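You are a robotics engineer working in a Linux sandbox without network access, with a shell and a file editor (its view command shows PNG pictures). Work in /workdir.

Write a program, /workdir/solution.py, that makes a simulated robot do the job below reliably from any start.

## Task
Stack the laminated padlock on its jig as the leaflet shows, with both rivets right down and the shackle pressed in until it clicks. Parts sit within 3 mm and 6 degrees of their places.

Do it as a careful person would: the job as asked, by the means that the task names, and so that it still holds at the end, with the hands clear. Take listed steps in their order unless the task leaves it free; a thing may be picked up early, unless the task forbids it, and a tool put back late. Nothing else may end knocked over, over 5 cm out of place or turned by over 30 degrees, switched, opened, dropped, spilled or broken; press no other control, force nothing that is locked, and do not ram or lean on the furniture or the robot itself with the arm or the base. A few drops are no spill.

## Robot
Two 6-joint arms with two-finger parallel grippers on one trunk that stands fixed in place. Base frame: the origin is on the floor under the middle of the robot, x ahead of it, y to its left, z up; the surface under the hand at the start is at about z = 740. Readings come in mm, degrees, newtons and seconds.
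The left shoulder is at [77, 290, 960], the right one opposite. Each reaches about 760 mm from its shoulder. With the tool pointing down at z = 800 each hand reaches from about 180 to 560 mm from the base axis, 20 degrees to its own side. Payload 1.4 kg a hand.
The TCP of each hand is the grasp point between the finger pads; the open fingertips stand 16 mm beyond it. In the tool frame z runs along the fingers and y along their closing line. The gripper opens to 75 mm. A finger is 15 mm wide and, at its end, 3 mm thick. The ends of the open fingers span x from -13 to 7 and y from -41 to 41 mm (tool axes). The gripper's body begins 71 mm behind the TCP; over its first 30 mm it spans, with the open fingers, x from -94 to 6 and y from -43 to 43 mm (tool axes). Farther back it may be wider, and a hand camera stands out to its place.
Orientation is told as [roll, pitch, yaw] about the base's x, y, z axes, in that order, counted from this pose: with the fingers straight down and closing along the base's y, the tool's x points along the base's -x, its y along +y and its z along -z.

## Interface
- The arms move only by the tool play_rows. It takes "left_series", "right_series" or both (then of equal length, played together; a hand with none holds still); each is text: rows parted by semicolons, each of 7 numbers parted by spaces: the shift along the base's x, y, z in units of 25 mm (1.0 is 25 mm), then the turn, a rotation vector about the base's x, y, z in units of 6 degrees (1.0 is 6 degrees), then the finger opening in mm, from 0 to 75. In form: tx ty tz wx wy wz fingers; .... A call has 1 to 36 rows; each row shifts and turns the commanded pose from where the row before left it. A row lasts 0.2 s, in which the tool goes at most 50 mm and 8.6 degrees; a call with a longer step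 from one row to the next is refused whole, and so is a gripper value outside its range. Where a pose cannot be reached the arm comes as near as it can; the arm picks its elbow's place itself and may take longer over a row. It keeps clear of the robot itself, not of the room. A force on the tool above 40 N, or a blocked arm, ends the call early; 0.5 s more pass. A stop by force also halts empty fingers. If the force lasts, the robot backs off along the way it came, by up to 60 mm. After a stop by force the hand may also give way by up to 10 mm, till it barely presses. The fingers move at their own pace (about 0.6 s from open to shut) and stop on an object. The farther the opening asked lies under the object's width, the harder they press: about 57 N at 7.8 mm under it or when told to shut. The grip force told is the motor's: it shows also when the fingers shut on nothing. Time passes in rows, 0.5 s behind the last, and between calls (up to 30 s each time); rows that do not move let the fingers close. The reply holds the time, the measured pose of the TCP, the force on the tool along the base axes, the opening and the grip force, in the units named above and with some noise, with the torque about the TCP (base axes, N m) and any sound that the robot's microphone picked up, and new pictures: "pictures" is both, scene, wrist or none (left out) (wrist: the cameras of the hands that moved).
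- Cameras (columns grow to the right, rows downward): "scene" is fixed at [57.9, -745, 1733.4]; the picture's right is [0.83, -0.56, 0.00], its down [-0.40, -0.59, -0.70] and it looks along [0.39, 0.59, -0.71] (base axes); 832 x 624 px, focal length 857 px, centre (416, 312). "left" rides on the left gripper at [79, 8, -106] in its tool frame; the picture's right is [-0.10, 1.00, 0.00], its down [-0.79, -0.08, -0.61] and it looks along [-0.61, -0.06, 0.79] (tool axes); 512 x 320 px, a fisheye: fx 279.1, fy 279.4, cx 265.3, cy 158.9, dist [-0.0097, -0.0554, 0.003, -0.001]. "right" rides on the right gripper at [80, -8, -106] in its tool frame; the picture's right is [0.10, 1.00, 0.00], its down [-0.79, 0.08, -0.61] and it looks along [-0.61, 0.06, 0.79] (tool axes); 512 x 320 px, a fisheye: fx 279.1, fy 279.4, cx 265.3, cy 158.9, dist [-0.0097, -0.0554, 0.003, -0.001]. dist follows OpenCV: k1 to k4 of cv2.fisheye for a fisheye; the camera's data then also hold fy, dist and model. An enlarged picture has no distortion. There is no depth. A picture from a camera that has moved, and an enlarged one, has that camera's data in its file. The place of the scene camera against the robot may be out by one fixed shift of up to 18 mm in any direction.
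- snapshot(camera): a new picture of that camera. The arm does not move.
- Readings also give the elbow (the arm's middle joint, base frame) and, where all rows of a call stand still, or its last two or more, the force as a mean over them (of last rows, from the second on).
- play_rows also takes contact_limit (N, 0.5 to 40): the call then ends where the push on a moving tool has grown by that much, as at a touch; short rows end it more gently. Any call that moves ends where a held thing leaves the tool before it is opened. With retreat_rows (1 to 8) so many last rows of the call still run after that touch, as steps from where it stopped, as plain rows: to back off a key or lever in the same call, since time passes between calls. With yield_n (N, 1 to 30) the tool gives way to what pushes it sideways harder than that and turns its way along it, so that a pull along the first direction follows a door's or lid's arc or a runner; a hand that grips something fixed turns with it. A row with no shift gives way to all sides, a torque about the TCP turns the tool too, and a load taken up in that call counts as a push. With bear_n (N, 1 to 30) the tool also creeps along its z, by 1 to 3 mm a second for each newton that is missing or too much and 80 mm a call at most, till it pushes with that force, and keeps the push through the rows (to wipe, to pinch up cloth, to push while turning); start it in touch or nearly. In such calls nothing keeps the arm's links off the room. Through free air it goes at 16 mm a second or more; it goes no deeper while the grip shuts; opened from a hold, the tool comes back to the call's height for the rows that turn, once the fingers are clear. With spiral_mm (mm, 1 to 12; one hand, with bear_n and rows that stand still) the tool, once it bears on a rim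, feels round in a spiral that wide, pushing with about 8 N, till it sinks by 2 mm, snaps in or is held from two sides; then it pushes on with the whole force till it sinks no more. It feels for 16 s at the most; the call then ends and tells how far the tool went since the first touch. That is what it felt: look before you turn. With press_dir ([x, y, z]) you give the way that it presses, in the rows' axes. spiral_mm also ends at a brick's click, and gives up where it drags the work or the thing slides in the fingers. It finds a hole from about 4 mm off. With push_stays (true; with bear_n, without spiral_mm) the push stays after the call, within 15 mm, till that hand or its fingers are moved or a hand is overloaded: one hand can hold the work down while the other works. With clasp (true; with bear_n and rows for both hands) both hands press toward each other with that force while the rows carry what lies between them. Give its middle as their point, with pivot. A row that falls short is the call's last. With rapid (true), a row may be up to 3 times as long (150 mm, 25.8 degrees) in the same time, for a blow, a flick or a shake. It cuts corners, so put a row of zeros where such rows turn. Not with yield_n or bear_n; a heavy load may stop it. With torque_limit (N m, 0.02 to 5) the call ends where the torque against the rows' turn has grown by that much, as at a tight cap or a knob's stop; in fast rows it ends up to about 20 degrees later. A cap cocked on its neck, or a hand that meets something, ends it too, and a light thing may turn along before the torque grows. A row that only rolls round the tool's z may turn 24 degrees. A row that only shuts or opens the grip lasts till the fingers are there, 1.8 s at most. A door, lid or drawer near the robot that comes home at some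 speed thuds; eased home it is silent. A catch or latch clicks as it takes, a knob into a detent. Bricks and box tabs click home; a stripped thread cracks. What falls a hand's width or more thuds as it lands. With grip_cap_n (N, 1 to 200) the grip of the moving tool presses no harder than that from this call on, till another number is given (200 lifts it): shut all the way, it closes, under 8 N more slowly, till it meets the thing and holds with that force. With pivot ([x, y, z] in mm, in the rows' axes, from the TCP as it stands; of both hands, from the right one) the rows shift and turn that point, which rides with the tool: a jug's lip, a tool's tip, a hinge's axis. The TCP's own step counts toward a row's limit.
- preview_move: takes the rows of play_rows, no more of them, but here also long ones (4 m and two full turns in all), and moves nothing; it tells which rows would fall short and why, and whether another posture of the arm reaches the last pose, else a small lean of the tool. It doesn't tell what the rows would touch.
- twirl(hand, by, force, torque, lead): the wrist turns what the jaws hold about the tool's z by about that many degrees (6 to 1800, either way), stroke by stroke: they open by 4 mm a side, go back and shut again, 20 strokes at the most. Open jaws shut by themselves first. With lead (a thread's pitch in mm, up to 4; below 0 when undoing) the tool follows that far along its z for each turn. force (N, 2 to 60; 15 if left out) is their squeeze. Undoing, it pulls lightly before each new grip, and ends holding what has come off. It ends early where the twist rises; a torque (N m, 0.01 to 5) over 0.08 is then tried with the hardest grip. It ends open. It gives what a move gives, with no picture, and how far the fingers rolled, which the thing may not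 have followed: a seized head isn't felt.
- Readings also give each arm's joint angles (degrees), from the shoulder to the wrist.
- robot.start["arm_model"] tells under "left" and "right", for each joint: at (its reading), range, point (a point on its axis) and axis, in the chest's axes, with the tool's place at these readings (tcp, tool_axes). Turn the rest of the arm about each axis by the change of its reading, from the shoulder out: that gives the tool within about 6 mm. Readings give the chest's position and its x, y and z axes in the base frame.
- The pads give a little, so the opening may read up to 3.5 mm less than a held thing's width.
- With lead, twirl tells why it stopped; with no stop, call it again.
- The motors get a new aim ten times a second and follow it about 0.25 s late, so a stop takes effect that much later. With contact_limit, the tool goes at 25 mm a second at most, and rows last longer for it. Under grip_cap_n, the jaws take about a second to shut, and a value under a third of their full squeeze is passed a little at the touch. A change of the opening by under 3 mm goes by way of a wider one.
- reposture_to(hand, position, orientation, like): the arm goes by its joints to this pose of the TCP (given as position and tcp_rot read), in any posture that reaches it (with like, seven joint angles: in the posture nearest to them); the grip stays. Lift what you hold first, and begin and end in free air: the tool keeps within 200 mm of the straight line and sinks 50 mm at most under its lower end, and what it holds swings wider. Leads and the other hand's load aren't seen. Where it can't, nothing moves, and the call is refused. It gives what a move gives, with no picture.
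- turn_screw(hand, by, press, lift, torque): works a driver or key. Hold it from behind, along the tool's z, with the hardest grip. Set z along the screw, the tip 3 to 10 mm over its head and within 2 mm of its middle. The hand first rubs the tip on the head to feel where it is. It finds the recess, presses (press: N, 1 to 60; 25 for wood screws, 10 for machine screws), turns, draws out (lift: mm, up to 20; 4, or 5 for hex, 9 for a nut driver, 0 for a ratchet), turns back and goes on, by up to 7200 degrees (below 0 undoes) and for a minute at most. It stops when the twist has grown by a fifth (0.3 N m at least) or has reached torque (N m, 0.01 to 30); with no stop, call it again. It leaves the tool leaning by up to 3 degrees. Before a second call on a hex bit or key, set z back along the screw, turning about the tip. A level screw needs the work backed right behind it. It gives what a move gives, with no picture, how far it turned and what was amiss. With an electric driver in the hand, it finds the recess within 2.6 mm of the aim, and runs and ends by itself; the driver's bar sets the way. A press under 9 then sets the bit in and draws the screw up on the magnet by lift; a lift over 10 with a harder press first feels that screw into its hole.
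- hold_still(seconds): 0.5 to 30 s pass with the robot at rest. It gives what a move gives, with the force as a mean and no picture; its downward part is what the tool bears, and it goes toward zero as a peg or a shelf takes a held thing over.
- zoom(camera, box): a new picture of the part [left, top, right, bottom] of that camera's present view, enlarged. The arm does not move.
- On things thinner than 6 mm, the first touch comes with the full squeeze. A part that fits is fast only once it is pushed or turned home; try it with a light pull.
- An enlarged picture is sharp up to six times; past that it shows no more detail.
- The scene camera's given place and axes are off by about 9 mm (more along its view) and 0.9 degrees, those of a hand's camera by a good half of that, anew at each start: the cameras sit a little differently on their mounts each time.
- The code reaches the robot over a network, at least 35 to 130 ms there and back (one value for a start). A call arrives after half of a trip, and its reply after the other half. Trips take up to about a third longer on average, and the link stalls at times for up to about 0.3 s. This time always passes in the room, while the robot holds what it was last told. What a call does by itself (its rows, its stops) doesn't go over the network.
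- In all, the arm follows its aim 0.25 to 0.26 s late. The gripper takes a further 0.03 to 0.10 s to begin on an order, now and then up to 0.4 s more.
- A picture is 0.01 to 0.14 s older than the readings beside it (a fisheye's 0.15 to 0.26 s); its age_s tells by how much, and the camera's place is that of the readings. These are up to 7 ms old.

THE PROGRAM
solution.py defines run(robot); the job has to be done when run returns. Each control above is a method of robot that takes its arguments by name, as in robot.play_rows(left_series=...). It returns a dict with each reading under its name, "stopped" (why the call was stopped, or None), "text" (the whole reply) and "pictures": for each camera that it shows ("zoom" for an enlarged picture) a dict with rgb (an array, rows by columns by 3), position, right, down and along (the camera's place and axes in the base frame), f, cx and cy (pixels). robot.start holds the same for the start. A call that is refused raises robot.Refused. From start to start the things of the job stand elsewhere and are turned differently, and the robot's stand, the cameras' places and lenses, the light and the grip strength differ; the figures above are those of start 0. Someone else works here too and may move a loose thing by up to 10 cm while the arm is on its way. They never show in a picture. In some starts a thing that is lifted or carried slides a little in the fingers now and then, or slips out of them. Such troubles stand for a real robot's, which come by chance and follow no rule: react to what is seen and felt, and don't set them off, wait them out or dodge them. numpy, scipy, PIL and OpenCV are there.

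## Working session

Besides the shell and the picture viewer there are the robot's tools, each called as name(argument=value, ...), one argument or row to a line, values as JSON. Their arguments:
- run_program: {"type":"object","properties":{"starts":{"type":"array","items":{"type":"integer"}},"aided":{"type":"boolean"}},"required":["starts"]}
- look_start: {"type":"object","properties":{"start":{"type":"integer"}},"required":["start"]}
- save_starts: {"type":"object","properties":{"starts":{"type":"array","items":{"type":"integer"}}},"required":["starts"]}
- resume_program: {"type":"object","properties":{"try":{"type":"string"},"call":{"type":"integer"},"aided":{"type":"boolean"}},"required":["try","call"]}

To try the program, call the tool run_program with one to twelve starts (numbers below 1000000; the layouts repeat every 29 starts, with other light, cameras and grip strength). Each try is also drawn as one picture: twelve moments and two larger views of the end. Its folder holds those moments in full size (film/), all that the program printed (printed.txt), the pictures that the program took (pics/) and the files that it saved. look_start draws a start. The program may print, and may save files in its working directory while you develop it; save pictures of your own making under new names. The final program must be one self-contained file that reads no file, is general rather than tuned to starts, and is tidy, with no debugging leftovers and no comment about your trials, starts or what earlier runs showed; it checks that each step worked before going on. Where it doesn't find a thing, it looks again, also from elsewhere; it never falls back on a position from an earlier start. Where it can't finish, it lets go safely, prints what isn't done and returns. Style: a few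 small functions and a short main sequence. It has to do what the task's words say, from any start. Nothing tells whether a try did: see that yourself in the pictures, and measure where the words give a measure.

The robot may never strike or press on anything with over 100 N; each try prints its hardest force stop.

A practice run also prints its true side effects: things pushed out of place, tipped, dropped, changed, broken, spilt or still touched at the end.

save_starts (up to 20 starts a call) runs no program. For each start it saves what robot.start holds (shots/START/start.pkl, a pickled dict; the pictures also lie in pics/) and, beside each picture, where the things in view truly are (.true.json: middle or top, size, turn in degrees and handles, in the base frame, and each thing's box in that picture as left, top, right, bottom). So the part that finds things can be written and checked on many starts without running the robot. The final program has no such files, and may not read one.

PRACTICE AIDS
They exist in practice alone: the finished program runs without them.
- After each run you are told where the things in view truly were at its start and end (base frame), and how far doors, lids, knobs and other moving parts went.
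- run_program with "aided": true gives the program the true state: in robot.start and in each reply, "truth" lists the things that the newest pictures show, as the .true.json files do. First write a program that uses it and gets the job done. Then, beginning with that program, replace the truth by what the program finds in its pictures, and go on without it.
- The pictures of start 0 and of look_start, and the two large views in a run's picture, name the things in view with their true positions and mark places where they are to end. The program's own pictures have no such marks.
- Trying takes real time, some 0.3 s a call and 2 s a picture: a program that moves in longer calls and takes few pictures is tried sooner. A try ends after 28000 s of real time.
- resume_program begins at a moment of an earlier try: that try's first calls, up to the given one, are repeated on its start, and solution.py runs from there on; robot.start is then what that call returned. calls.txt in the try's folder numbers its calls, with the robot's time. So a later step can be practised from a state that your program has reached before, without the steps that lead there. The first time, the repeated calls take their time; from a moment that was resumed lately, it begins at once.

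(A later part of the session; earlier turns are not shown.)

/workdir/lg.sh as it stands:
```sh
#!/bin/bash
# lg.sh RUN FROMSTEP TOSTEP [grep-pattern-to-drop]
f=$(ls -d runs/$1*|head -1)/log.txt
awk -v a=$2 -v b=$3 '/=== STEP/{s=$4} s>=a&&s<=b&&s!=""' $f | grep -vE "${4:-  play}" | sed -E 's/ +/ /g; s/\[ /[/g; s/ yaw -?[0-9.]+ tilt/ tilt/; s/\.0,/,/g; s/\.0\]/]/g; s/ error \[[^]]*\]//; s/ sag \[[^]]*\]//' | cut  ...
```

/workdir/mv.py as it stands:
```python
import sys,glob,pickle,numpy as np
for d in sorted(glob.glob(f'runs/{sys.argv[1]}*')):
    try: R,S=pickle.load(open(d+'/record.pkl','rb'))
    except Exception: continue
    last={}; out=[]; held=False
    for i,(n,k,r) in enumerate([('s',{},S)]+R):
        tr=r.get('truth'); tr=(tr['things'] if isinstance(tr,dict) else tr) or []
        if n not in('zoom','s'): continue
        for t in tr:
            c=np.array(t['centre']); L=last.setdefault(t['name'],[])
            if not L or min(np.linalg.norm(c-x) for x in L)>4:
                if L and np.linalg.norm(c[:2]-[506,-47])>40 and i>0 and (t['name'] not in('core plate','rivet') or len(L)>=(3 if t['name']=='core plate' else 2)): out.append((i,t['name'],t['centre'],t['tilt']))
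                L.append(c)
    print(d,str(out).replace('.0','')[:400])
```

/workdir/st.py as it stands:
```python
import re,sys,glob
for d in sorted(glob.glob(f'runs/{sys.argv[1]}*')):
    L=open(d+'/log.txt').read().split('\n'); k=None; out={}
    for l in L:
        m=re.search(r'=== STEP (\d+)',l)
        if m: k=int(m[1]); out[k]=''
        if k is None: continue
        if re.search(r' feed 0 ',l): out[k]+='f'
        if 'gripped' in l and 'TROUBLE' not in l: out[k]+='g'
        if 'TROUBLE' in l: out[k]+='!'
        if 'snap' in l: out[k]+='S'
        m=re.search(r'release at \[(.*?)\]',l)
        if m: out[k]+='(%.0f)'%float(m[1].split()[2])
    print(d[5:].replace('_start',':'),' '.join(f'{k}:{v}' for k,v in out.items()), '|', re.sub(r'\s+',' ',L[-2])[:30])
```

run_program(
  starts=[14,15,16,17,18,19,20,21,22,23,24,25],
  aided=true,
)

```text
start 14: the program ran to its end; ended at 463 s after 441 calls; force stops 0; side effects: none; picture: runs/020_start14/film.png
truly, at the start (base frame, mm): keyhole plate middle [465.0, 66.0, 760.0], turned -83.0 degrees; core plate middle [461.0, 158.0, 760.0], turned -90.0 degrees; core plate middle [590.0, 70.0, 760.0], turned -90.0 degrees; core plate middle [526.0, 166.0, 760.0], turned -90.0 degrees; latch plate middle [590.0, 166.0, 760.0], turned -90.0 degrees; shackle plate middle [526.0, 70.0, 760.0], turned -90.0 degrees; lock cylinder middle [511.0, -212.0, 758.0], turned -122.0 degrees; locking bar middle [489.0, -164.0, 750.0], turned -82.0 degrees; rivet middle [476.0, -255.0, 765.0], turned -90.0 degrees; rivet middle [524.0, -255.0, 765.0], turned -90.0 degrees; shackle middle [562.0, -184.0, 780.0], turned -90.0 degrees; lock case middle [458.0, -384.0, 761.0], turned -86.0 degrees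; dead bolt middle [536.0, -374.0, 757.0], turned -90.0 degrees; bolt keep middle [536.0, -458.0, 758.0], turned -90.0 degrees; cover plate middle [608.0, -384.0, 759.0], turned -90.0 degrees
truly, at the end (base frame, mm): keyhole plate middle [506.0, -47.0, 758.0], turned -90.0 degrees; core plate middle [506.0, -47.0, 773.0], turned -90.0 degrees; core plate middle [506.0, -47.0, 763.0], turned -90.0 degrees; core plate middle [506.0, -47.0, 768.0], turned -90.0 degrees; latch plate middle [506.0, -47.0, 778.0], turned -90.0 degrees; shackle plate middle [506.0, -48.0, 784.0], turned -90.0 degrees; lock cylinder middle [506.0, -47.0, 771.0], turned -124.0 degrees; locking bar middle [506.0, -47.0, 778.0], turned -90.0 degrees; rivet middle [497.0, -22.0, 773.0], turned -92.0 degrees; rivet middle [516.0, -72.0, 773.0], turned -93.0 degrees; shackle middle [506.0, -48.0, 793.0], turned -90.0 degrees; lock case middle [458.0, -384.0, 761.0], turned -86.0 degrees; dead bolt middle [536.0, -374.0, 757.0], turned -90.0 degrees; cover plate middle [608.0, -384.0, 759.0], turned -90.0 degrees; bolt keep middle [536.0, -458.0, 758.0], turned -90.0 degrees; padlock leaflet middle [788.0, -45.0, 873.0], turned -93.0 degrees

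start 15: the program ran to its end; ended at 514 s after 503 calls; force stops 0; side effects: none; picture: runs/020_start15/film.png
truly, at the start (base frame, mm): keyhole plate middle [463.0, 81.0, 760.0], turned -87.0 degrees; core plate middle [462.0, 166.0, 760.0], turned -90.0 degrees; core plate middle [590.0, 81.0, 760.0], turned -93.0 degrees; core plate middle [526.0, 166.0, 760.0], turned -90.0 degrees; latch plate middle [590.0, 166.0, 760.0], turned -90.0 degrees; shackle plate middle [526.0, 70.0, 760.0], turned -90.0 degrees; lock cylinder middle [532.0, -180.0, 758.0], turned -82.0 degrees; locking bar middle [513.0, -220.0, 750.0], turned -124.0 degrees; rivet middle [476.0, -255.0, 765.0], turned -90.0 degrees; rivet middle [524.0, -255.0, 765.0], turned -90.0 degrees; shackle middle [562.0, -184.0, 780.0], turned -90.0 degrees; lock case middle [458.0, -384.0, 761.0], turned -86.0 degrees; dead bolt middle [536.0, -374.0, 757.0], turned -90.0 degrees
truly, at the end (base frame, mm): keyhole plate middle [506.0, -47.0, 758.0], turned -90.0 degrees; core plate middle [506.0, -47.0, 768.0], turned -90.0 degrees; core plate middle [506.0, -48.0, 763.0], turned -90.0 degrees; core plate middle [506.0, -47.0, 773.0], turned -90.0 degrees; latch plate middle [506.0, -47.0, 778.0], turned -90.0 degrees; shackle plate middle [506.0, -48.0, 784.0], turned -90.0 degrees; lock cylinder middle [506.0, -47.0, 771.0], turned -83.0 degrees; locking bar middle [506.0, -47.0, 778.0], turned -90.0 degrees; rivet middle [496.0, -22.0, 773.0], turned -93.0 degrees; rivet middle [515.0, -72.0, 773.0], turned -92.0 degrees; shackle middle [506.0, -48.0, 793.0], turned -90.0 degrees; lock case middle [458.0, -384.0, 761.0], turned -86.0 degrees; dead bolt middle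 [536.0, -374.0, 757.0], turned -90.0 degrees; cover plate middle [608.0, -384.0, 759.0], turned -90.0 degrees; bolt keep middle [536.0, -458.0, 758.0], turned -90.0 degrees

start 16: the program ran to its end; ended at 469 s after 434 calls; force stops 0; side effects: none; picture: runs/020_start16/film.png
truly, at the start (base frame, mm): keyhole plate middle [462.0, 70.0, 760.0], turned -90.0 degrees; core plate middle [462.0, 166.0, 760.0], turned -90.0 degrees; core plate middle [590.0, 70.0, 760.0], turned -90.0 degrees; core plate middle [529.0, 162.0, 760.0], turned -96.0 degrees; latch plate middle [590.0, 166.0, 760.0], turned -90.0 degrees; shackle plate middle [526.0, 70.0, 760.0], turned -90.0 degrees; lock cylinder middle [494.0, -170.0, 758.0], turned -106.0 degrees; locking bar middle [526.0, -209.0, 750.0], turned -94.0 degrees; rivet middle [476.0, -255.0, 765.0], turned -90.0 degrees; rivet middle [524.0, -255.0, 765.0], turned -90.0 degrees; shackle middle [562.0, -184.0, 780.0], turned -90.0 degrees; lock case middle [458.0, -384.0, 761.0], turned -86.0 degrees; dead bolt middle [536.0, -374.0, 757.0], turned -90.0 degrees
truly, at the end (base frame, mm): keyhole plate middle [506.0, -47.0, 758.0], turned -90.0 degrees; core plate middle [506.0, -47.0, 773.0], turned -90.0 degrees; core plate middle [506.0, -47.0, 763.0], turned -90.0 degrees; core plate middle [506.0, -47.0, 768.0], turned -90.0 degrees; latch plate middle [506.0, -48.0, 778.0], turned -90.0 degrees; shackle plate middle [506.0, -47.0, 784.0], turned -90.0 degrees; lock cylinder middle [506.0, -47.0, 771.0], turned -106.0 degrees; locking bar middle [506.0, -47.0, 778.0], turned -90.0 degrees; rivet middle [497.0, -22.0, 773.0], turned -91.0 degrees; rivet middle [516.0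, -72.0, 773.0], turned -99.0 degrees; shackle middle [506.0, -48.0, 793.0], turned -89.0 degrees; lock case middle [458.0, -384.0, 761.0], turned -86.0 degrees; dead bolt middle [536.0, -374.0, 757.0], turned -90.0 degrees; cover plate middle [608.0, -384.0, 759.0], turned -90.0 degrees; bolt keep middle [536.0, -458.0, 758.0], turned -90.0 degrees; padlock leaflet middle [789.0, -124.0, 873.0], turned -81.0 degrees

start 17: the program ran to its end; ended at 545 s after 539 calls; force stops 0; side effects: none; picture: runs/020_start17/film.png
truly, at the start (base frame, mm): keyhole plate middle [463.0, 74.0, 760.0], turned -89.0 degrees; core plate middle [463.0, 161.0, 760.0], turned -89.0 degrees; core plate middle [590.0, 70.0, 760.0], turned -90.0 degrees; core plate middle [524.0, 166.0, 760.0], turned -82.0 degrees; latch plate middle [590.0, 166.0, 760.0], turned -90.0 degrees; shackle plate middle [526.0, 70.0, 760.0], turned -90.0 degrees; lock cylinder middle [504.0, -157.0, 758.0], turned -95.0 degrees; locking bar middle [562.0, -241.0, 750.0], turned -114.0 degrees; rivet middle [476.0, -255.0, 765.0], turned -90.0 degrees; rivet middle [524.0, -255.0, 765.0], turned -90.0 degrees; shackle middle [562.0, -184.0, 780.0], turned -90.0 degrees; lock case middle [458.0, -384.0, 761.0], turned -86.0 degrees; dead bolt middle [536.0, -374.0, 757.0], turned -90.0 degrees
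truly, at the end (base frame, mm): keyhole plate middle [506.0, -47.0, 758.0], turned -90.0 degrees; core plate middle [506.0, -47.0, 773.0], turned -90.0 degrees; core plate middle [506.0, -47.0, 763.0], turned -90.0 degrees; core plate middle [506.0, -47.0, 768.0], turned -90.0 degrees; latch plate middle [506.0, -47.0, 778.0], turned -90.0 degrees; shackle plate middle [506.0, -47.0, 784.0], turned -90.0 degrees; lock cylinder middle [506.0, -47.0, 771.0], turned -95.0 degrees; locking bar middle [506.0, -47.0, 778.0], turned -90.0 degrees; rivet middle [497.0, -22.0, 773.0], turned -87.0 degrees; rivet middle [516.0, -72.0, 773.0], turned -87.0 degrees; shackle middle [506.0, -47.0, 793.0], turned -90.0 degrees; lock case middle [458.0, -384.0, 761.0], turned -86.0 degrees; dead bolt middle [536.0, -374.0, 757.0], turned -90.0 degrees; cover plate middle [608.0, -384.0, 759.0], turned -90.0 degrees; bolt keep middle [536.0, -458.0, 758.0], turned -90.0 degrees; padlock leaflet middle [768.0, 16.0, 873.0], turned -87.0 degrees

start 18: the program ran to its end; ended at 561 s after 511 calls; force stops 0; side effects: none; picture: runs/020_start18/film.png
truly, at the start (base frame, mm): keyhole plate middle [463.0, 69.0, 760.0], turned -95.0 degrees; core plate middle [464.0, 151.0, 760.0], turned -92.0 degrees; core plate middle [590.0, 70.0, 760.0], turned -90.0 degrees; core plate middle [526.0, 166.0, 760.0], turned -90.0 degrees; latch plate middle [587.0, 167.0, 760.0], turned -89.0 degrees; shackle plate middle [526.0, 70.0, 760.0], turned -90.0 degrees; lock cylinder middle [506.0, -167.0, 758.0], turned -71.0 degrees; locking bar middle [510.0, -217.0, 750.0], turned -94.0 degrees; rivet middle [476.0, -255.0, 765.0], turned -90.0 degrees; rivet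 middle [524.0, -255.0, 765.0], turned -90.0 degrees; shackle middle [562.0, -184.0, 780.0], turned -90.0 degrees; lock case middle [458.0, -384.0, 761.0], turned -86.0 degrees; dead bolt middle [536.0, -374.0, 757.0], turned -90.0 degrees; cover plate middle [608.0, -384.0, 759.0], turned -90.0 degrees; bolt keep middle [536.0, -458.0, 758.0], turned -90.0 degrees
truly, at the end (base frame, mm): keyhole plate middle [506.0, -47.0, 758.0], turned -90.0 degrees; core plate middle [506.0, -47.0, 773.0], turned -90.0 degrees; core plate middle [506.0, -47.0, 763.0], turned -90.0 degrees; core plate middle [506.0, -47.0, 768.0], turned -90.0 degrees; latch plate middle [506.0, -47.0, 778.0], turned -90.0 degrees; shackle plate middle [506.0, -47.0, 784.0], turned -90.0 degrees; lock cylinder middle [506.0, -47.0, 771.0], turned -73.0 degrees; locking bar middle [506.0, -47.0, 778.0], turned -90.0 degrees; rivet middle [496.0, -22.0, 773.0], turned -91.0 degrees; rivet middle [516.0, -72.0, 773.0], turned -92.0 degrees; shackle middle [506.0, -47.0, 793.0], turned -90.0 degrees; lock case middle [458.0, -384.0, 761.0], turned -86.0 degrees; dead bolt middle [536.0, -374.0, 757.0], turned -90.0 degrees; cover plate middle [608.0, -384.0, 759.0], turned -90.0 degrees; bolt keep middle [536.0, -458.0, 758.0], turned -90.0 degrees; padlock leaflet middle [750.0, 1.0, 873.0], turned -91.0 degrees

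start 19: the program ran to its end; ended at 49 s after 40 calls; force stops 1, the hardest at 40 N; side effects: none; picture: runs/020_start19/film.png
truly, at the start (base frame, mm): keyhole plate middle [462.0, 70.0, 760.0], turned -90.0 degrees; core plate middle [462.0, 166.0, 760.0], turned -90.0 degrees; core plate middle [587.0, 79.0, 760.0], turned -87.0 degrees; core plate middle [526.0, 166.0, 760.0], turned -90.0 degrees; latch plate middle [590.0, 166.0, 760.0], turned -90.0 degrees; shackle plate middle [526.0, 70.0, 760.0], turned -90.0 degrees; lock cylinder middle [523.0, -212.0, 758.0], turned -104.0 degrees; locking bar middle [569.0, -246.0, 750.0], turned -66.0 degrees; rivet middle [476.0, -255.0, 765.0], turned -90.0 degrees; rivet middle [524.0, -255.0, 765.0], turned -90.0 degrees; shackle middle [562.0, -184.0, 780.0], turned -90.0 degrees; lock case middle [458.0, -384.0, 761.0], turned -86.0 degrees; dead bolt middle [536.0, -374.0, 757.0], turned -90.0 degrees; bolt keep middle [536.0, -458.0, 758.0], turned -90.0 degrees; cover plate middle [608.0, -384.0, 759.0], turned -90.0 degrees
truly, at the end (base frame, mm): keyhole plate middle [510.0, -44.0, 758.0], turned -35.0 degrees; core plate middle [462.0, 166.0, 760.0], turned -90.0 degrees; core plate middle [587.0, 79.0, 760.0], turned -87.0 degrees; core plate middle [526.0, 166.0, 760.0], turned -90.0 degrees; latch plate middle [590.0, 166.0, 760.0], turned -90.0 degrees; shackle plate middle [526.0, 70.0, 760.0], turned -90.0 degrees; lock cylinder middle [523.0, -212.0, 758.0], turned -104.0 degrees; locking bar middle [569.0, -246.0, 750.0], turned -66.0 degrees; rivet middle [476.0, -255.0, 765.0], turned -90.0 degrees; rivet middle [524.0, -255.0, 765.0], turned -90.0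 degrees; shackle middle [562.0, -184.0, 780.0], turned -90.0 degrees; lock case middle [458.0, -384.0, 761.0], turned -86.0 degrees; dead bolt middle [536.0, -374.0, 757.0], turned -90.0 degrees; cover plate middle [608.0, -384.0, 759.0], turned -90.0 degrees; padlock leaflet middle [775.0, 46.0, 873.0], turned -90.0 degrees; bolt keep middle [536.0, -458.0, 758.0], turned -90.0 degrees
Trouble('the left arm was stopped (stopped in row 1 (left hand): the force on the tool passed its limit at 40 N (the readings are from after the stop); the commanded pose is now the measured one)')

start 20: the program ran to its end; ended at 487 s after 421 calls; force stops 0; side effects: none; picture: runs/020_start20/film.png
truly, at the start (base frame, mm): keyhole plate middle [462.0, 70.0, 760.0], turned -90.0 degrees; core plate middle [462.0, 166.0, 760.0], turned -90.0 degrees; core plate middle [590.0, 70.0, 760.0], turned -90.0 degrees; core plate middle [525.0, 155.0, 760.0], turned -89.0 degrees; latch plate middle [590.0, 152.0, 760.0], turned -87.0 degrees; shackle plate middle [527.0, 75.0, 760.0], turned -92.0 degrees; lock cylinder middle [517.0, -180.0, 758.0], turned -75.0 degrees; locking bar middle [479.0, -176.0, 750.0], turned -73.0 degrees; rivet middle [476.0, -255.0, 765.0], turned -90.0 degrees; rivet middle [524.0, -255.0, 765.0], turned -90.0 degrees; shackle middle [562.0, -184.0, 780.0], turned -90.0 degrees; lock case middle [458.0, -384.0, 761.0], turned -86.0 degrees; dead bolt middle [536.0, -374.0, 757.0], turned -90.0 degrees; cover plate middle [608.0, -384.0, 759.0], turned -90.0 degrees
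truly, at the end (base frame, mm): keyhole plate middle [506.0, -48.0, 758.0], turned -90.0 degrees; core plate middle [506.0, -47.0, 773.0], turned -90.0 degrees; core plate middle [506.0, -47.0, 763.0], turned -90.0 degrees; core plate middle [506.0, -47.0, 768.0], turned -90.0 degrees; latch plate middle [506.0, -47.0, 778.0], turned -90.0 degrees; shackle plate middle [506.0, -47.0, 784.0], turned -90.0 degrees; lock cylinder middle [506.0, -47.0, 771.0], turned -75.0 degrees; locking bar middle [506.0, -47.0, 778.0], turned -89.0 degrees; rivet middle [496.0, -22.0, 773.0], turned -88.0 degrees; rivet middle [515.0, -72.0, 773.0], turned -89.0 degrees; shackle middle [506.0, -47.0, 793.0], turned -90.0 degrees; lock case middle [458.0, -384.0, 761.0], turned -86.0 degrees; dead bolt middle [536.0, -374.0, 757.0], turned -90.0 degrees; cover plate middle [608.0, -384.0, 759.0], turned -90.0 degrees; bolt keep middle [536.0, -458.0, 758.0], turned -90.0 degrees; padlock leaflet middle [768.0, 24.0, 873.0], turned -92.0 degrees

start 21: the program ran to its end; ended at 451 s after 416 calls; force stops 0; side effects: none; picture: runs/020_start21/film.png
truly, at the start (base frame, mm): keyhole plate middle [462.0, 86.0, 760.0], turned -93.0 degrees; core plate middle [462.0, 166.0, 760.0], turned -90.0 degrees; core plate middle [590.0, 70.0, 760.0], turned -90.0 degrees; core plate middle [526.0, 166.0, 760.0], turned -90.0 degrees; latch plate middle [590.0, 166.0, 760.0], turned -90.0 degrees; shackle plate middle [526.0, 70.0, 760.0], turned -90.0 degrees; lock cylinder middle [514.0, -186.0, 758.0], turned -101.0 degrees; locking bar middle [480.0, -168.0, 750.0], turned -90.0 degrees; shackle middle [562.0, -184.0, 780.0], turned -90.0 degrees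; lock case middle [458.0, -384.0, 761.0], turned -86.0 degrees; dead bolt middle [536.0, -374.0, 757.0], turned -90.0 degrees; cover plate middle [608.0, -384.0, 759.0], turned -90.0 degrees; bolt keep middle [536.0, -458.0, 758.0], turned -90.0 degrees
truly, at the end (base frame, mm): keyhole plate middle [506.0, -47.0, 758.0], turned -90.0 degrees; core plate middle [506.0, -48.0, 773.0], turned -90.0 degrees; core plate middle [506.0, -47.0, 763.0], turned -90.0 degrees; core plate middle [505.0, -47.0, 768.0], turned -90.0 degrees; latch plate middle [506.0, -48.0, 778.0], turned -90.0 degrees; shackle plate middle [506.0, -48.0, 784.0], turned -90.0 degrees; rivet middle [496.0, -23.0, 773.0], turned -90.0 degrees; rivet middle [515.0, -73.0, 773.0], turned -89.0 degrees; shackle middle [506.0, -48.0, 793.0], turned -90.0 degrees; lock case middle [458.0, -384.0, 761.0], turned -86.0 degrees; dead bolt middle [536.0, -374.0, 757.0], turned -90.0 degrees; cover plate middle [608.0, -384.0, 759.0], turned -90.0 degrees; bolt keep middle [536.0, -458.0, 758.0], turned -90.0 degrees

start 22: the program ran to its end; ended at 433 s after 380 calls; force stops 0; side effects: none; picture: runs/020_start22/film.png
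truly, at the start (base frame, mm): keyhole plate middle [462.0, 70.0, 760.0], turned -90.0 degrees; core plate middle [462.0, 166.0, 760.0], turned -90.0 degrees; core plate middle [590.0, 70.0, 760.0], turned -90.0 degrees; core plate middle [526.0, 166.0, 760.0], turned -90.0 degrees; latch plate middle [590.0, 162.0, 760.0], turned -90.0 degrees; shackle plate middle [528.0, 72.0, 760.0], turned -88.0 degrees; lock cylinder middle [532.0, -176.0, 758.0], turned -79.0 degrees; locking bar middle [484.0, -171.0, 750.0], turned -110.0 degrees; rivet middle [476.0, -255.0, 765.0], turned -90.0 degrees; rivet middle [524.0, -255.0, 765.0], turned -90.0 degrees; shackle middle [562.0, -184.0, 780.0], turned -90.0 degrees; lock case middle [458.0, -384.0, 761.0], turned -86.0 degrees; dead bolt middle [536.0, -374.0, 757.0], turned -90.0 degrees; cover plate middle [608.0, -384.0, 759.0], turned -90.0 degrees
truly, at the end (base frame, mm): keyhole plate middle [506.0, -47.0, 758.0], turned -90.0 degrees; core plate middle [506.0, -47.0, 773.0], turned -90.0 degrees; core plate middle [506.0, -47.0, 763.0], turned -90.0 degrees; core plate middle [506.0, -47.0, 768.0], turned -90.0 degrees; latch plate middle [506.0, -47.0, 778.0], turned -90.0 degrees; shackle plate middle [506.0, -48.0, 784.0], turned -90.0 degrees; locking bar middle [506.0, -47.0, 778.0], turned -89.0 degrees; rivet middle [496.0, -22.0, 773.0], turned -90.0 degrees; rivet middle [516.0, -72.0, 773.0], turned -89.0 degrees; shackle middle [506.0, -48.0, 793.0], turned -90.0 degrees; lock case middle [458.0, -384.0, 761.0], turned -86.0 degrees; dead bolt middle [536.0, -374.0, 757.0], turned -90.0 degrees; cover plate middle [608.0, -384.0, 759.0], turned -90.0 degrees; bolt keep middle [536.0, -458.0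, 758.0], turned -90.0 degrees; padlock leaflet middle [750.0, 39.0, 873.0], turned -90.0 degrees

start 23: the program ran to its end; ended at 368 s after 320 calls; force stops 0; side effects: none; picture: runs/020_start23/film.png
truly, at the start (base frame, mm): keyhole plate middle [465.0, 83.0, 760.0], turned -91.0 degrees; core plate middle [462.0, 166.0, 760.0], turned -90.0 degrees; core plate middle [590.0, 73.0, 760.0], turned -87.0 degrees; core plate middle [523.0, 162.0, 760.0], turned -88.0 degrees; latch plate middle [590.0, 166.0, 760.0], turned -90.0 degrees; shackle plate middle [525.0, 68.0, 760.0], turned -86.0 degrees; lock cylinder middle [527.0, -170.0, 758.0], turned -98.0 degrees; locking bar middle [557.0, -235.0, 750.0], turned -86.0 degrees; rivet middle [476.0, -255.0, 765.0], turned -90.0 degrees; rivet middle [524.0, -255.0, 765.0], turned -90.0 degrees; shackle middle [562.0, -184.0, 780.0], turned -90.0 degrees; lock case middle [458.0, -384.0, 761.0], turned -86.0 degrees; dead bolt middle [536.0, -374.0, 757.0], turned -90.0 degrees
truly, at the end (base frame, mm): keyhole plate middle [506.0, -47.0, 758.0], turned -90.0 degrees; core plate middle [506.0, -47.0, 768.0], turned -90.0 degrees; core plate middle [506.0, -47.0, 763.0], turned -90.0 degrees; core plate middle [506.0, -47.0, 773.0], turned -90.0 degrees; latch plate middle [506.0, -47.0, 778.0], turned -90.0 degrees; shackle plate middle [506.0, -47.0, 783.0], turned -90.0 degrees; lock cylinder middle [506.0, -46.0, 771.0], turned -97.0 degrees; locking bar middle [506.0, -46.0, 778.0], turned -90.0 degrees; rivet middle [503.0, -231.0, 751.0], turned -51.0 degrees; rivet middle [524.0, -255.0, 765.0], turned -90.0 degrees; shackle middle [562.0, -184.0, 780.0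], turned -90.0 degrees; lock case middle [458.0, -384.0, 761.0], turned -86.0 degrees; dead bolt middle [536.0, -374.0, 757.0], turned -90.0 degrees; cover plate middle [608.0, -384.0, 759.0], turned -90.0 degrees; bolt keep middle [536.0, -458.0, 758.0], turned -90.0 degrees; padlock leaflet middle [787.0, -65.0, 873.0], turned -98.0 degrees
Trouble('the rivet is not found')

start 24: the program ran to its end; ended at 544 s after 502 calls; force stops 0; side effects: none; picture: runs/020_start24/film.png
truly, at the start (base frame, mm): keyhole plate middle [465.0, 81.0, 760.0], turned -90.0 degrees; core plate middle [462.0, 166.0, 760.0], turned -90.0 degrees; core plate middle [590.0, 70.0, 760.0], turned -90.0 degrees; core plate middle [526.0, 166.0, 760.0], turned -90.0 degrees; latch plate middle [590.0, 166.0, 760.0], turned -90.0 degrees; shackle plate middle [526.0, 66.0, 760.0], turned -79.0 degrees; lock cylinder middle [528.0, -184.0, 758.0], turned -54.0 degrees; locking bar middle [492.0, -199.0, 750.0], turned -85.0 degrees; shackle middle [562.0, -184.0, 780.0], turned -90.0 degrees; lock case middle [458.0, -384.0, 761.0], turned -86.0 degrees; dead bolt middle [536.0, -374.0, 757.0], turned -90.0 degrees; cover plate middle [608.0, -384.0, 759.0], turned -90.0 degrees
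truly, at the end (base frame, mm): keyhole plate middle [506.0, -47.0, 758.0], turned -90.0 degrees; core plate middle [506.0, -47.0, 773.0], turned -90.0 degrees; core plate middle [506.0, -47.0, 763.0], turned -90.0 degrees; core plate middle [506.0, -47.0, 768.0], turned -90.0 degrees; latch plate middle [506.0, -47.0, 778.0], turned -90.0 degrees; shackle plate middle [506.0, -47.0, 784.0], turned -90.0 degrees; locking bar middle [505.0, -47.0, 778.0], turned -89.0 degrees; rivet middle [496.0, -22.0, 773.0], turned -93.0 degrees; rivet middle [515.0, -72.0, 773.0], turned -92.0 degrees; shackle middle [506.0, -47.0, 793.0], turned -90.0 degrees; lock case middle [458.0, -384.0, 761.0], turned -86.0 degrees; dead bolt middle [536.0, -374.0, 757.0], turned -90.0 degrees; cover plate middle [608.0, -384.0, 759.0], turned -90.0 degrees; bolt keep middle [536.0, -458.0, 758.0], turned -90.0 degrees; padlock leaflet middle [768.0, 17.0, 873.0], turned -103.0 degrees

start 25: the program ran to its end; ended at 497 s after 467 calls; force stops 0; side effects: pl shackle is still touched; picture: runs/020_start25/film.png
truly, at the start (base frame, mm): keyhole plate middle [462.0, 70.0, 760.0], turned -90.0 degrees; core plate middle [462.0, 166.0, 760.0], turned -90.0 degrees; core plate middle [590.0, 70.0, 760.0], turned -90.0 degrees; core plate middle [526.0, 166.0, 760.0], turned -90.0 degrees; latch plate middle [588.0, 169.0, 760.0], turned -87.0 degrees; shackle plate middle [524.0, 80.0, 760.0], turned -84.0 degrees; lock cylinder middle [509.0, -172.0, 758.0], turned -91.0 degrees; locking bar middle [476.0, -207.0, 760.0], turned -90.0 degrees; rivet middle [476.0, -255.0, 765.0], turned -90.0 degrees; rivet middle [524.0, -255.0, 765.0], turned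 -90.0 degrees; shackle middle [562.0, -184.0, 780.0], turned -90.0 degrees; lock case middle [458.0, -384.0, 761.0], turned -86.0 degrees; dead bolt middle [536.0, -374.0, 757.0], turned -90.0 degrees; bolt keep middle [536.0, -458.0, 758.0], turned -90.0 degrees; cover plate middle [608.0, -384.0, 759.0], turned -90.0 degrees
truly, at the end (base frame, mm): keyhole plate middle [506.0, -47.0, 758.0], turned -90.0 degrees; core plate middle [506.0, -47.0, 773.0], turned -90.0 degrees; core plate middle [506.0, -47.0, 763.0], turned -90.0 degrees; core plate middle [506.0, -47.0, 768.0], turned -90.0 degrees; latch plate middle [506.0, -47.0, 778.0], turned -90.0 degrees; shackle plate middle [506.0, -47.0, 783.0], turned -90.0 degrees; lock cylinder middle [506.0, -47.0, 771.0], turned -90.0 degrees; locking bar middle [506.0, -47.0, 778.0], turned -89.0 degrees; rivet middle [497.0, -22.0, 773.0], turned -88.0 degrees; rivet middle [516.0, -72.0, 773.0], turned -89.0 degrees; shackle middle [549.0, -187.0, 817.0], turned -90.0 degrees; cover plate middle [608.0, -384.0, 759.0], turned -90.0 degrees; dead bolt middle [536.0, -374.0, 757.0], turned -90.0 degrees; lock case middle [458.0, -384.0, 761.0], turned -86.0 degrees; padlock leaflet middle [778.0, -55.0, 873.0], turned -79.0 degrees; bolt keep middle [536.0, -458.0, 758.0], turned -90.0 degrees
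Trouble('the right arm cannot reach [493.00 -46.00 865.00]')
```

```bash
cd /workdir && python st.py 020 | cut -c1-170; grep -H TROUBLE runs/020*/log.txt | cut -c1-200; python mv.py 020; grep -E "^\[(2[0-9]|3[0-9]|40)\]" runs/020_start19/log.txt | sed -E 's/ +/ /g' | cut -c1-210 | tail -42
```

```text
020:14 0:gf(1) 1:gf(3) 2:gff(1) 3:gf(2) 4:gf(1) 5:gf(2) 6:gf(1) 7:gff(2) 8:gf(3) 9:gf(2) 10:gf(1)S | [441] END cpu 54
020:15 0:gfff(0) 1:gf(3) 2:gf(1) 3:gf(3) 4:gf(3) 5:gf(3) 6:gff(2) 7:gff(3) 8:gf(2) 9:gf(2) 10:gfS(0) | [503] END cpu 58
020:16 0:gff(3) 1:gf(2) 2:gf(0) 3:gf(3) 4:gf(3) 5:gf(3) 6:gf(1) 7:gff(3) 8:gff(2) 9:gf(2) 10:gff(-1)S | [434] END cpu 53
020:17 0:gf(4) 1:gf(3) 2:gf(-0) 3:gff(4) 4:gf(2) 5:gf(2) 6:gfff(1) 7:gf(3) 8:gf(2) 9:gff(1) 10:gf(-0)S | [539] END cpu 62
020:18 0:gf(1) 1:gf(2) 2:gf(-0) 3:gf(1) 4:g!gf(1) 5:gf(0) 6:gf(2) 7:gff(3) 8:gf(1) 9:gf(2) 10:gf(2)S | [511] END cpu 55
020:19 0:gf(8)! | [40] END cpu 9
020:20 0:gff(3) 1:gf(3) 2:gf(-0) 3:gff(2) 4:gf(2) 5:gf(1) 6:gf(2) 7:gf(2) 8:gf(2) 9:gf(1) 10:gf(1)S | [421] END cpu 48
020:21 0:gf(-0) 1:gff(2) 2:gf(1) 3:gf(2) 4:gf(3) 5:gf(3) 6:gf(1) 7:gf(3) 8:gf(2) 9:gf(0) 10:gfS(-0) | [416] END cpu 48
020:22 0:gff(1) 1:gf(-1) 2:gf(-0) 3:gf(2) 4:gf(-1) 5:gf(1) 6:gf(0) 7:gf(2) 8:gff(2) 9:gf(2) 10:gf(1)S | [380] END cpu 48
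020:23 0:gf(1) 1:gf(1) 2:gf(-0) 3:gf(3) 4:gf(-0) 5:gf(-0) 6:gf(1) 7:gf(2) 8:g! | [320] END cpu 38
020:24 0:gf(-0) 1:gff(-0) 2:gf(1) 3:gf(2) 4:gf(2) 5:gf(0) 6:!gff(0) 7:gf(1) 8:gff(2) 9:gf(3) 10:gff(2)S | [502] END cpu 61
020:25 0:gf(3) 1:g!gf(2) 2:gf(0) 3:gf(3) 4:gf(3) 5:gf(2) 6:gf(2) 7:gf(2) 8:gff(1) 9:gf(2) 10:g!!!!! | [467] END cpu 46
runs/020_start18/log.txt:[153] TROUBLE the left arm was stopped (stopped in row 9 (left hand): the held thing left the tool; the commanded pose is now the measured one)
runs/020_start19/log.txt:[35] TROUBLE the jig is not seen where it should be
runs/020_start23/log.txt:[306] TROUBLE the right arm was stopped (stopped in row 10 (right hand): the held thing left the tool; the commanded pose is now the measured one)
runs/020_start24/log.txt:[232] TROUBLE the locking bar is not seen where it should be
runs/020_start25/log.txt:[59] TROUBLE the left arm was stopped (stopped in row 8 (left hand): the held thing left the tool; the commanded pose is now the measured one)
runs/020_start25/log.txt:[459] TROUBLE the right arm cannot reach [493.00 -46.00 865.00]
runs/020_start25/log.txt:[461] TROUBLE the right arm cannot reach [493.00 -46.00 865.00]
runs/020_start25/log.txt:[463] TROUBLE the right arm cannot reach [493.00 -46.00 865.00]
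runs/020_start25/log.txt:[465] TROUBLE the right arm cannot reach [493.00 -46.00 865.00]
runs/020_start25/log.txt:[467] TROUBLE the right arm cannot reach [493.00 -46.00 865.00]
runs/020_start14 []
runs/020_start15 []
runs/020_start16 []
runs/020_start17 []
runs/020_start18 [(159, 'core plate', [472, 138, 759], 15)]
runs/020_start19 []
runs/020_start20 []
runs/020_start21 []
runs/020_start22 []
runs/020_start23 [(312, 'rivet', [503, -231, 751], 86)]
runs/020_start24 [(232, 'locking bar', [535, -206, 750], 0)]
runs/020_start25 [(65, 'core plate', [583, 66, 760], 0)]
[20] play l 3 read-aim [-1.19 0.05 0.99 -0.05 0.20 0.31] F [-1.00 0.10 0.70] open 63.2 
[20] gripped 63.2 [ 0.16 0.07 -0.80 0.14 -0.34 -0.20]
[21] play l 9 read-aim [ 1.72 -1.23 5.08 -0.60 -0.42 -0.07] F [-7.00 4.80 -0.80] open 63.2 
[22] refit keyhole plate 0.83 [-0.08 -0.14 -0.40 -0.01 0.37 -0.09] 0.84 [-0.07 -0.14 -0.41 -0.04 0.36 -0.13]
[22] locate 0.63 doubt 6.2 [-10.55 13.69 -20.30 2.54 1.79 -0.35] twist -0.023
[22] PIC 22 keyhole plate at [-12.09 14.43 48.08 2.31 2.25 -0.37] TRUE [491.0, -31.0, 798.0] yaw -90.0 tilt 4 z [793.0, 803.0]
[23] play l 4 read-aim [ -3.84 5.30 -13.52 1.39 1.74 -0.18] F [ 2.20 -1.40 -2.10] open 63.2 
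[24] refit keyhole plate 0.86 [ 0.27 -0.07 -0.32 0.02 0.36 -0.03] 0.86 [ 0.32 -0.07 -0.36 0.01 0.34 -0.04]
[24] locate 0.46 doubt 1.9 [ -3.30 -15.19 -6.22 -2.09 -3.03 0.31] twist -0.041
[24] PIC 23 keyhole plate at [ -5.76 -11.62 31.43 -0.69 -1.03 0.28] TRUE [508.0, -48.0, 805.0] yaw -90.0 tilt 1 z [802.0, 808.0]
[24] feed 0 gap -9.8 [ 6.31 11.34 -25.23 0.74 0.99 -0.28] lag [ -3.80 5.55 -12.77]
[25] play l 8 read-aim [-1.43 -3.20 6.71 -0.37 -0.25 0.19] F [-6.30 4.70 -1.10] open 63.2 
[26] play l 2 read-aim [-3.15 -2.21 3.59 0.03 0.47 0.11] F [ 4.90 -3.70 3.40] open 63.2 
[27] play l 4 read-aim [-0.42 -3.58 15.31 -0.62 -0.73 0.20] F [-3.00 0.70 3.60] open 63.2 
[28] play l 2 read-aim [-1.37 -5.21 18.11 -0.63 -0.83 0.10] F [-1.20 0.20 3.80] open 63.2 
[29] play l 2 read-aim [-2.07 -6.79 20.91 -0.63 -0.83 -0.00] F [ 2.40 -2.60 6.00] open 63.2 
[30] play l 2 read-aim [-2.87 -7.99 23.61 -0.63 -0.92 -0.10] F [ 1.00 -3.60 7.10] open 63.2 
[31] play l 2 read-aim [-3.41 -8.98 26.41 -0.72 -0.92 -0.24] F [ 1.10 -2.90 8.60] open 63.2 
[31] release at [-0.48 -1.08 7.53 -0.27 -0.36 -0.39]
[32] play l 5 read-aim [-0.05 -1.62 2.45 0.09 -0.06 -0.13] F [ 4.20 -4.70 2.20] open 63.2 
[33] play l 3 read-aim [-1.65 -0.62 -1.45 0.28 0.23 -0.16] F [ 2.10 -1.90 -0.20] open 72.7 
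[34] play l 5 read-aim [ 2.18 -2.99 11.06 -0.91 -1.09 -0.08] F [-5.90 3.90 -0.40] open 72.7 
[35] locate 0.29 doubt 2.2 [-4.82 15.75 -2.18 3.26 1.83 0.25] twist -0.067
[35] PIC 24 keyhole plate at [ 0.00 0.00 6.20 0.00 0.00 -0.00] TRUE [510.0, -44.0, 758.0] yaw -35.0 tilt 0 z [756.0, 761.0]
[35] TROUBLE the jig is not seen where it should be
[36] play l 3 read-aim [-16.72 11.91 -23.94 3.34 4.22 -0.13] F [-21.00 19.50 -4.20] open 72.7 
[37] play l 5 read-aim [-0.47 0.23 -3.83 0.32 0.52 0.03] F [ 5.20 -5.00 -1.10] open 72.7 
[38] play l 3 read-aim [-1.67 0.53 -5.83 0.52 0.81 -0.01] F [ 2.60 -1.60 -0.70] open 72.7 
[39] play l 3 read-aim [-18.36 14.68 -29.64 3.43 4.28 0.07] F [-27.20 23.20 -7.20] open 72.7 
[40] play l 9 read-aim [ 39.33 -17.62 -203.29 9.75 7.17 -3.59] F [-2.30 2.30 -2.00] open 72.7 stopped in row 1 (left hand): the force on the tool passed its limit at 40 N (the readings are from after the stop);
[40] Traceback (most recent call last):
[40] END cpu 9
```

```bash
cd /workdir && ./lg.sh 020_start23 8 8 zzz | head -40; ./lg.sh 020_start25 10 10 zzz | head -24
```

```text
[280] === STEP 8 cpu 35 t 320.2 278.3
[281] play l 14 read-aim [0.73 -0.03 -0.74 0.33 -0.02 0.22] F [2.30 -0.60 -0.20] open 73.0 
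[281] plan rivet cost 0.0 lean 20 yaw -0 19.2 foot 29.0
[282] play r 7 read-aim [-1.93 2.09 1.31 0.28 0.26 -0.39] F [-2.70 0.40 1.30] open 19.1 
[283] locate 0.71 doubt 6.2 [1.61 -1.61 2.25 -1.12 0.01 -0.03] twist 0.019
[283] refit rivet 0.65 [-0.06 0.00 -0.00 -0.01 -0.00 -0.00] 0.64 [-0.01 -0.02 0.05 -0.06 -0.18 0.00]
[283] PIC 85 rivet at [-29.26 -208.01 -2.59 -0.03 0.02 -0.96] TRUE [476, -255, 765] tilt 0 z [748, 782]
[284] play r 4 read-aim [3.67 2.49 4.31 -0.14 -0.51 -0.10] F [1.30 0.60 0.20] open 19.1 
[285] play r 2 read-aim [-1.92 2.13 -5.01 0.09 0.72 -0.21] F [-0.70 0.00 -1.40] open 19.1 
[286] play r 2 read-aim [-2.35 2.26 -4.03 -0.08 0.76 -0.23] F [-1.20 -0.30 0.40] open 19.1 
[286] settle 3 [0.17 1.63 -0.76 -0.29 1.32 -0.12]
[287] locate 0.70 doubt 2.1 [0.42 -0.08 -0.23 -0.12 0.04 0.02] twist 0.020
[287] refit rivet 0.64 [-0.02 0.01 0.00 -0.02 -0.00 0.00] 0.65 [0.04 -0.06 0.07 -0.20 -0.26 0.00]
[287] PIC 86 rivet at [-29.28 -208.00 -2.59 -0.06 0.02 -0.96] TRUE [476, -255, 765] tilt 0 z [748, 782]
[288] play r 3 read-aim [3.68 2.50 3.39 0.08 -0.62 -0.14] F [-0.70 0.00 1.40] open 19.1 
[289] play r 2 read-aim [-1.61 2.58 -4.57 0.22 0.68 -0.12] F [-0.90 -0.10 -0.40] open 19.1 
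[290] play r 2 read-aim [-0.87 2.29 -3.16 0.21 0.42 -0.18] F [0.10 0.00 0.20] open 19.1 
[291] play r 2 read-aim [0.54 2.48 -3.03 0.28 0.20 -0.20] F [1.30 0.90 0.20] open 19.1 
[292] play r 2 read-aim [-0.36 2.51 -2.46 0.31 0.34 -0.18] F [-1.30 0.00 0.40] open 19.1 
[292] settle 4 [-0.08 1.10 -0.29 -0.10 1.66 -0.10]
[293] locate 0.71 doubt 1.6 [0.33 0.04 -0.34 -0.03 -0.04 0.03] twist 0.020
[293] refit rivet 0.68 [0.01 0.00 0.00 -0.03 0.00 0.00] 0.69 [-0.38 -0.11 0.07 -0.31 0.56 -0.00]
[293] PIC 87 rivet at [-29.27 -208.00 -2.58 -0.09 0.02 -0.96] TRUE [476, -255, 765] tilt 0 z [748, 782]
[294] play r 2 read-aim [0.36 2.30 -3.74 0.32 0.15 -0.15] F [-0.30 0.10 -1.00] open 19.1 
[295] play r 2 read-aim [0.25 2.37 -3.36 0.28 0.19 -0.15] F [0.30 -0.30 -0.30] open 19.1 
[296] play r 2 read-aim [0.40 2.43 -3.27 0.33 0.19 -0.14] F [0.30 -0.20 -0.40] open 19.1 
[297] play r 2 read-aim [0.61 2.46 -3.33 0.34 0.14 -0.14] F [0.90 -0.10 -0.30] open 19.1 
[298] play r 2 read-aim [0.71 2.33 -3.31 0.36 0.12 -0.14] F [0.90 0.60 -0.10] open 19.1 
[298] settle 4 [0.34 0.72 -0.34 -0.10 1.62 -0.07]
[299] locate 0.71 doubt 1.2 [0.01 0.09 0.01 -0.01 -0.00 0.01] twist 0.021
[299] refit rivet 0.67 [0.00 -0.01 0.00 -0.03 0.00 0.00] 0.69 [-0.47 -0.12 0.12 -0.29 0.59 -0.00]
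[299] PIC 88 rivet at [-29.27 -208.01 -2.58 -0.12 0.02 -0.96] TRUE [476, -255, 765] tilt 0 z [748, 782]
[300] play r 2 read-aim [-0.43 2.39 -3.35 0.22 0.33 -0.18] F [1.30 1.20 -0.90] open 19.1 
[301] play r 2 read-aim [-0.90 2.02 -2.12 0.13 0.67 -0.20] F [-2.10 0.50 -0.30] open 19.1 
[302] play r 2 read-aim [1.09 2.03 -0.14 0.29 -0.05 -0.17] F [-1.00 -0.40 0.00] open 19.1 
[303] play r 2 read-aim [1.48 2.12 0.01 0.27 -0.08 -0.17] F [-0.40 0.40 0.10] open 19.1 
[304] play r 2 read-aim [1.53 2.14 0.09 0.27 -0.09 -0.16] F [-0.70 -0.20 0.50] open 19.1 
[304] settle 4 [0.55 0.69 0.67 -0.17 1.71 -0.09]
[305] play r 3 read-aim [1.53 2.14 0.19 0.27 -0.09 -0.16] F [1.70 0.20 0.50] open 6.9 
[305] gripped 6.9 [-0.78 0.69 -0.54 0.19 1.71 0.02]
[435] === STEP 10 cpu 45 t 372.8 462.4
[435] plan shackle cost 0.0 lean 20 yaw 1 54.4 foot 32.0
[436] play r 7 read-aim [-1.30 -2.34 -8.93 -0.92 1.38 -0.25] F [0.10 -0.20 0.50] open 53.8 
[437] locate 0.63 doubt 6.2 [1.27 -4.01 0.08 -0.11 0.63 0.55] twist 0.034
[437] refit shackle 0.67 [-0.07 0.09 0.00 0.05 0.02 0.61] 0.73 [-0.56 0.53 0.20 0.80 0.34 0.11]
[437] PIC 113 shackle at [56.91 -134.98 -2.34 2.65 0.53 0.23] TRUE [562, -184, 780] tilt 3 z [746, 813]
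[438] play r 4 read-aim [1.39 -3.56 3.12 -0.61 -0.29 0.09] F [-6.70 -0.10 0.00] open 53.8 
[439] play r 3 read-aim [-3.05 -3.55 -9.50 -0.99 1.40 0.22] F [2.80 0.10 -1.20] open 53.8 
[440] play r 2 read-aim [-3.01 -2.93 -7.11 -0.87 1.10 0.31] F [-0.50 -0.50 -0.60] open 53.8 
[440] settle 3 [-0.10 -0.84 -0.36 -0.66 2.39 0.18]
[441] locate 0.71 doubt 1.9 [0.35 -2.01 -0.47 0.06 -0.03 -0.13] twist 0.034
[441] refit shackle 0.74 [-0.03 0.00 -0.00 0.00 0.00 0.02] 0.74 [-0.09 0.00 -0.05 -0.00 0.11 0.01]
[441] PIC 114 shackle at [56.89 -134.98 -2.34 2.66 0.53 0.25] TRUE [562, -184, 780] tilt 3 z [746, 813]
[442] play r 6 read-aim [1.56 -2.83 3.05 -0.50 0.05 0.06] F [-6.30 -1.00 -0.10] open 53.8 
[443] play r 2 read-aim [-0.42 -2.50 -3.04 -0.56 0.75 0.03] F [0.10 0.80 -0.20] open 53.8 
[444] play r 2 read-aim [2.53 -2.43 4.05 -0.33 -0.12 -0.00] F [-4.10 -0.80 1.10] open 53.8 
[445] play r 2 read-aim [2.57 -2.26 2.32 -0.55 0.02 -0.05] F [-3.70 -0.90 0.00] open 53.8 
[446] play r 2 read-aim [2.04 -2.40 2.77 -0.53 -0.15 0.20] F [-3.20 -1.10 0.40] open 53.8 
[446] settle 4 [0.02 -1.26 -0.76 -1.02 4.96 0.29]
[447] locate 0.69 doubt 2.8 [0.59 0.40 1.47 0.26 -0.21 0.04] twist 0.033
[447] refit shackle 0.77 [-0.03 -0.01 0.00 -0.02 0.01 -0.11] 0.77 [-0.25 -0.07 -0.07 -0.11 0.34 -0.12]
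[447] PIC 115 shackle at [56.85 -134.99 -2.34 2.64 0.55 0.15] TRUE [562, -184, 780] tilt 3 z [746, 813]
[448] play r 2 read-aim [2.04 -2.40 1.98 -0.37 0.04 0.11] F [-3.30 -1.10 -0.40] open 53.8 
[449] play r 2 read-aim [2.36 -1.93 5.39 -0.23 -0.43 0.16] F [0.00 0.10 0.90] open 53.8 
```

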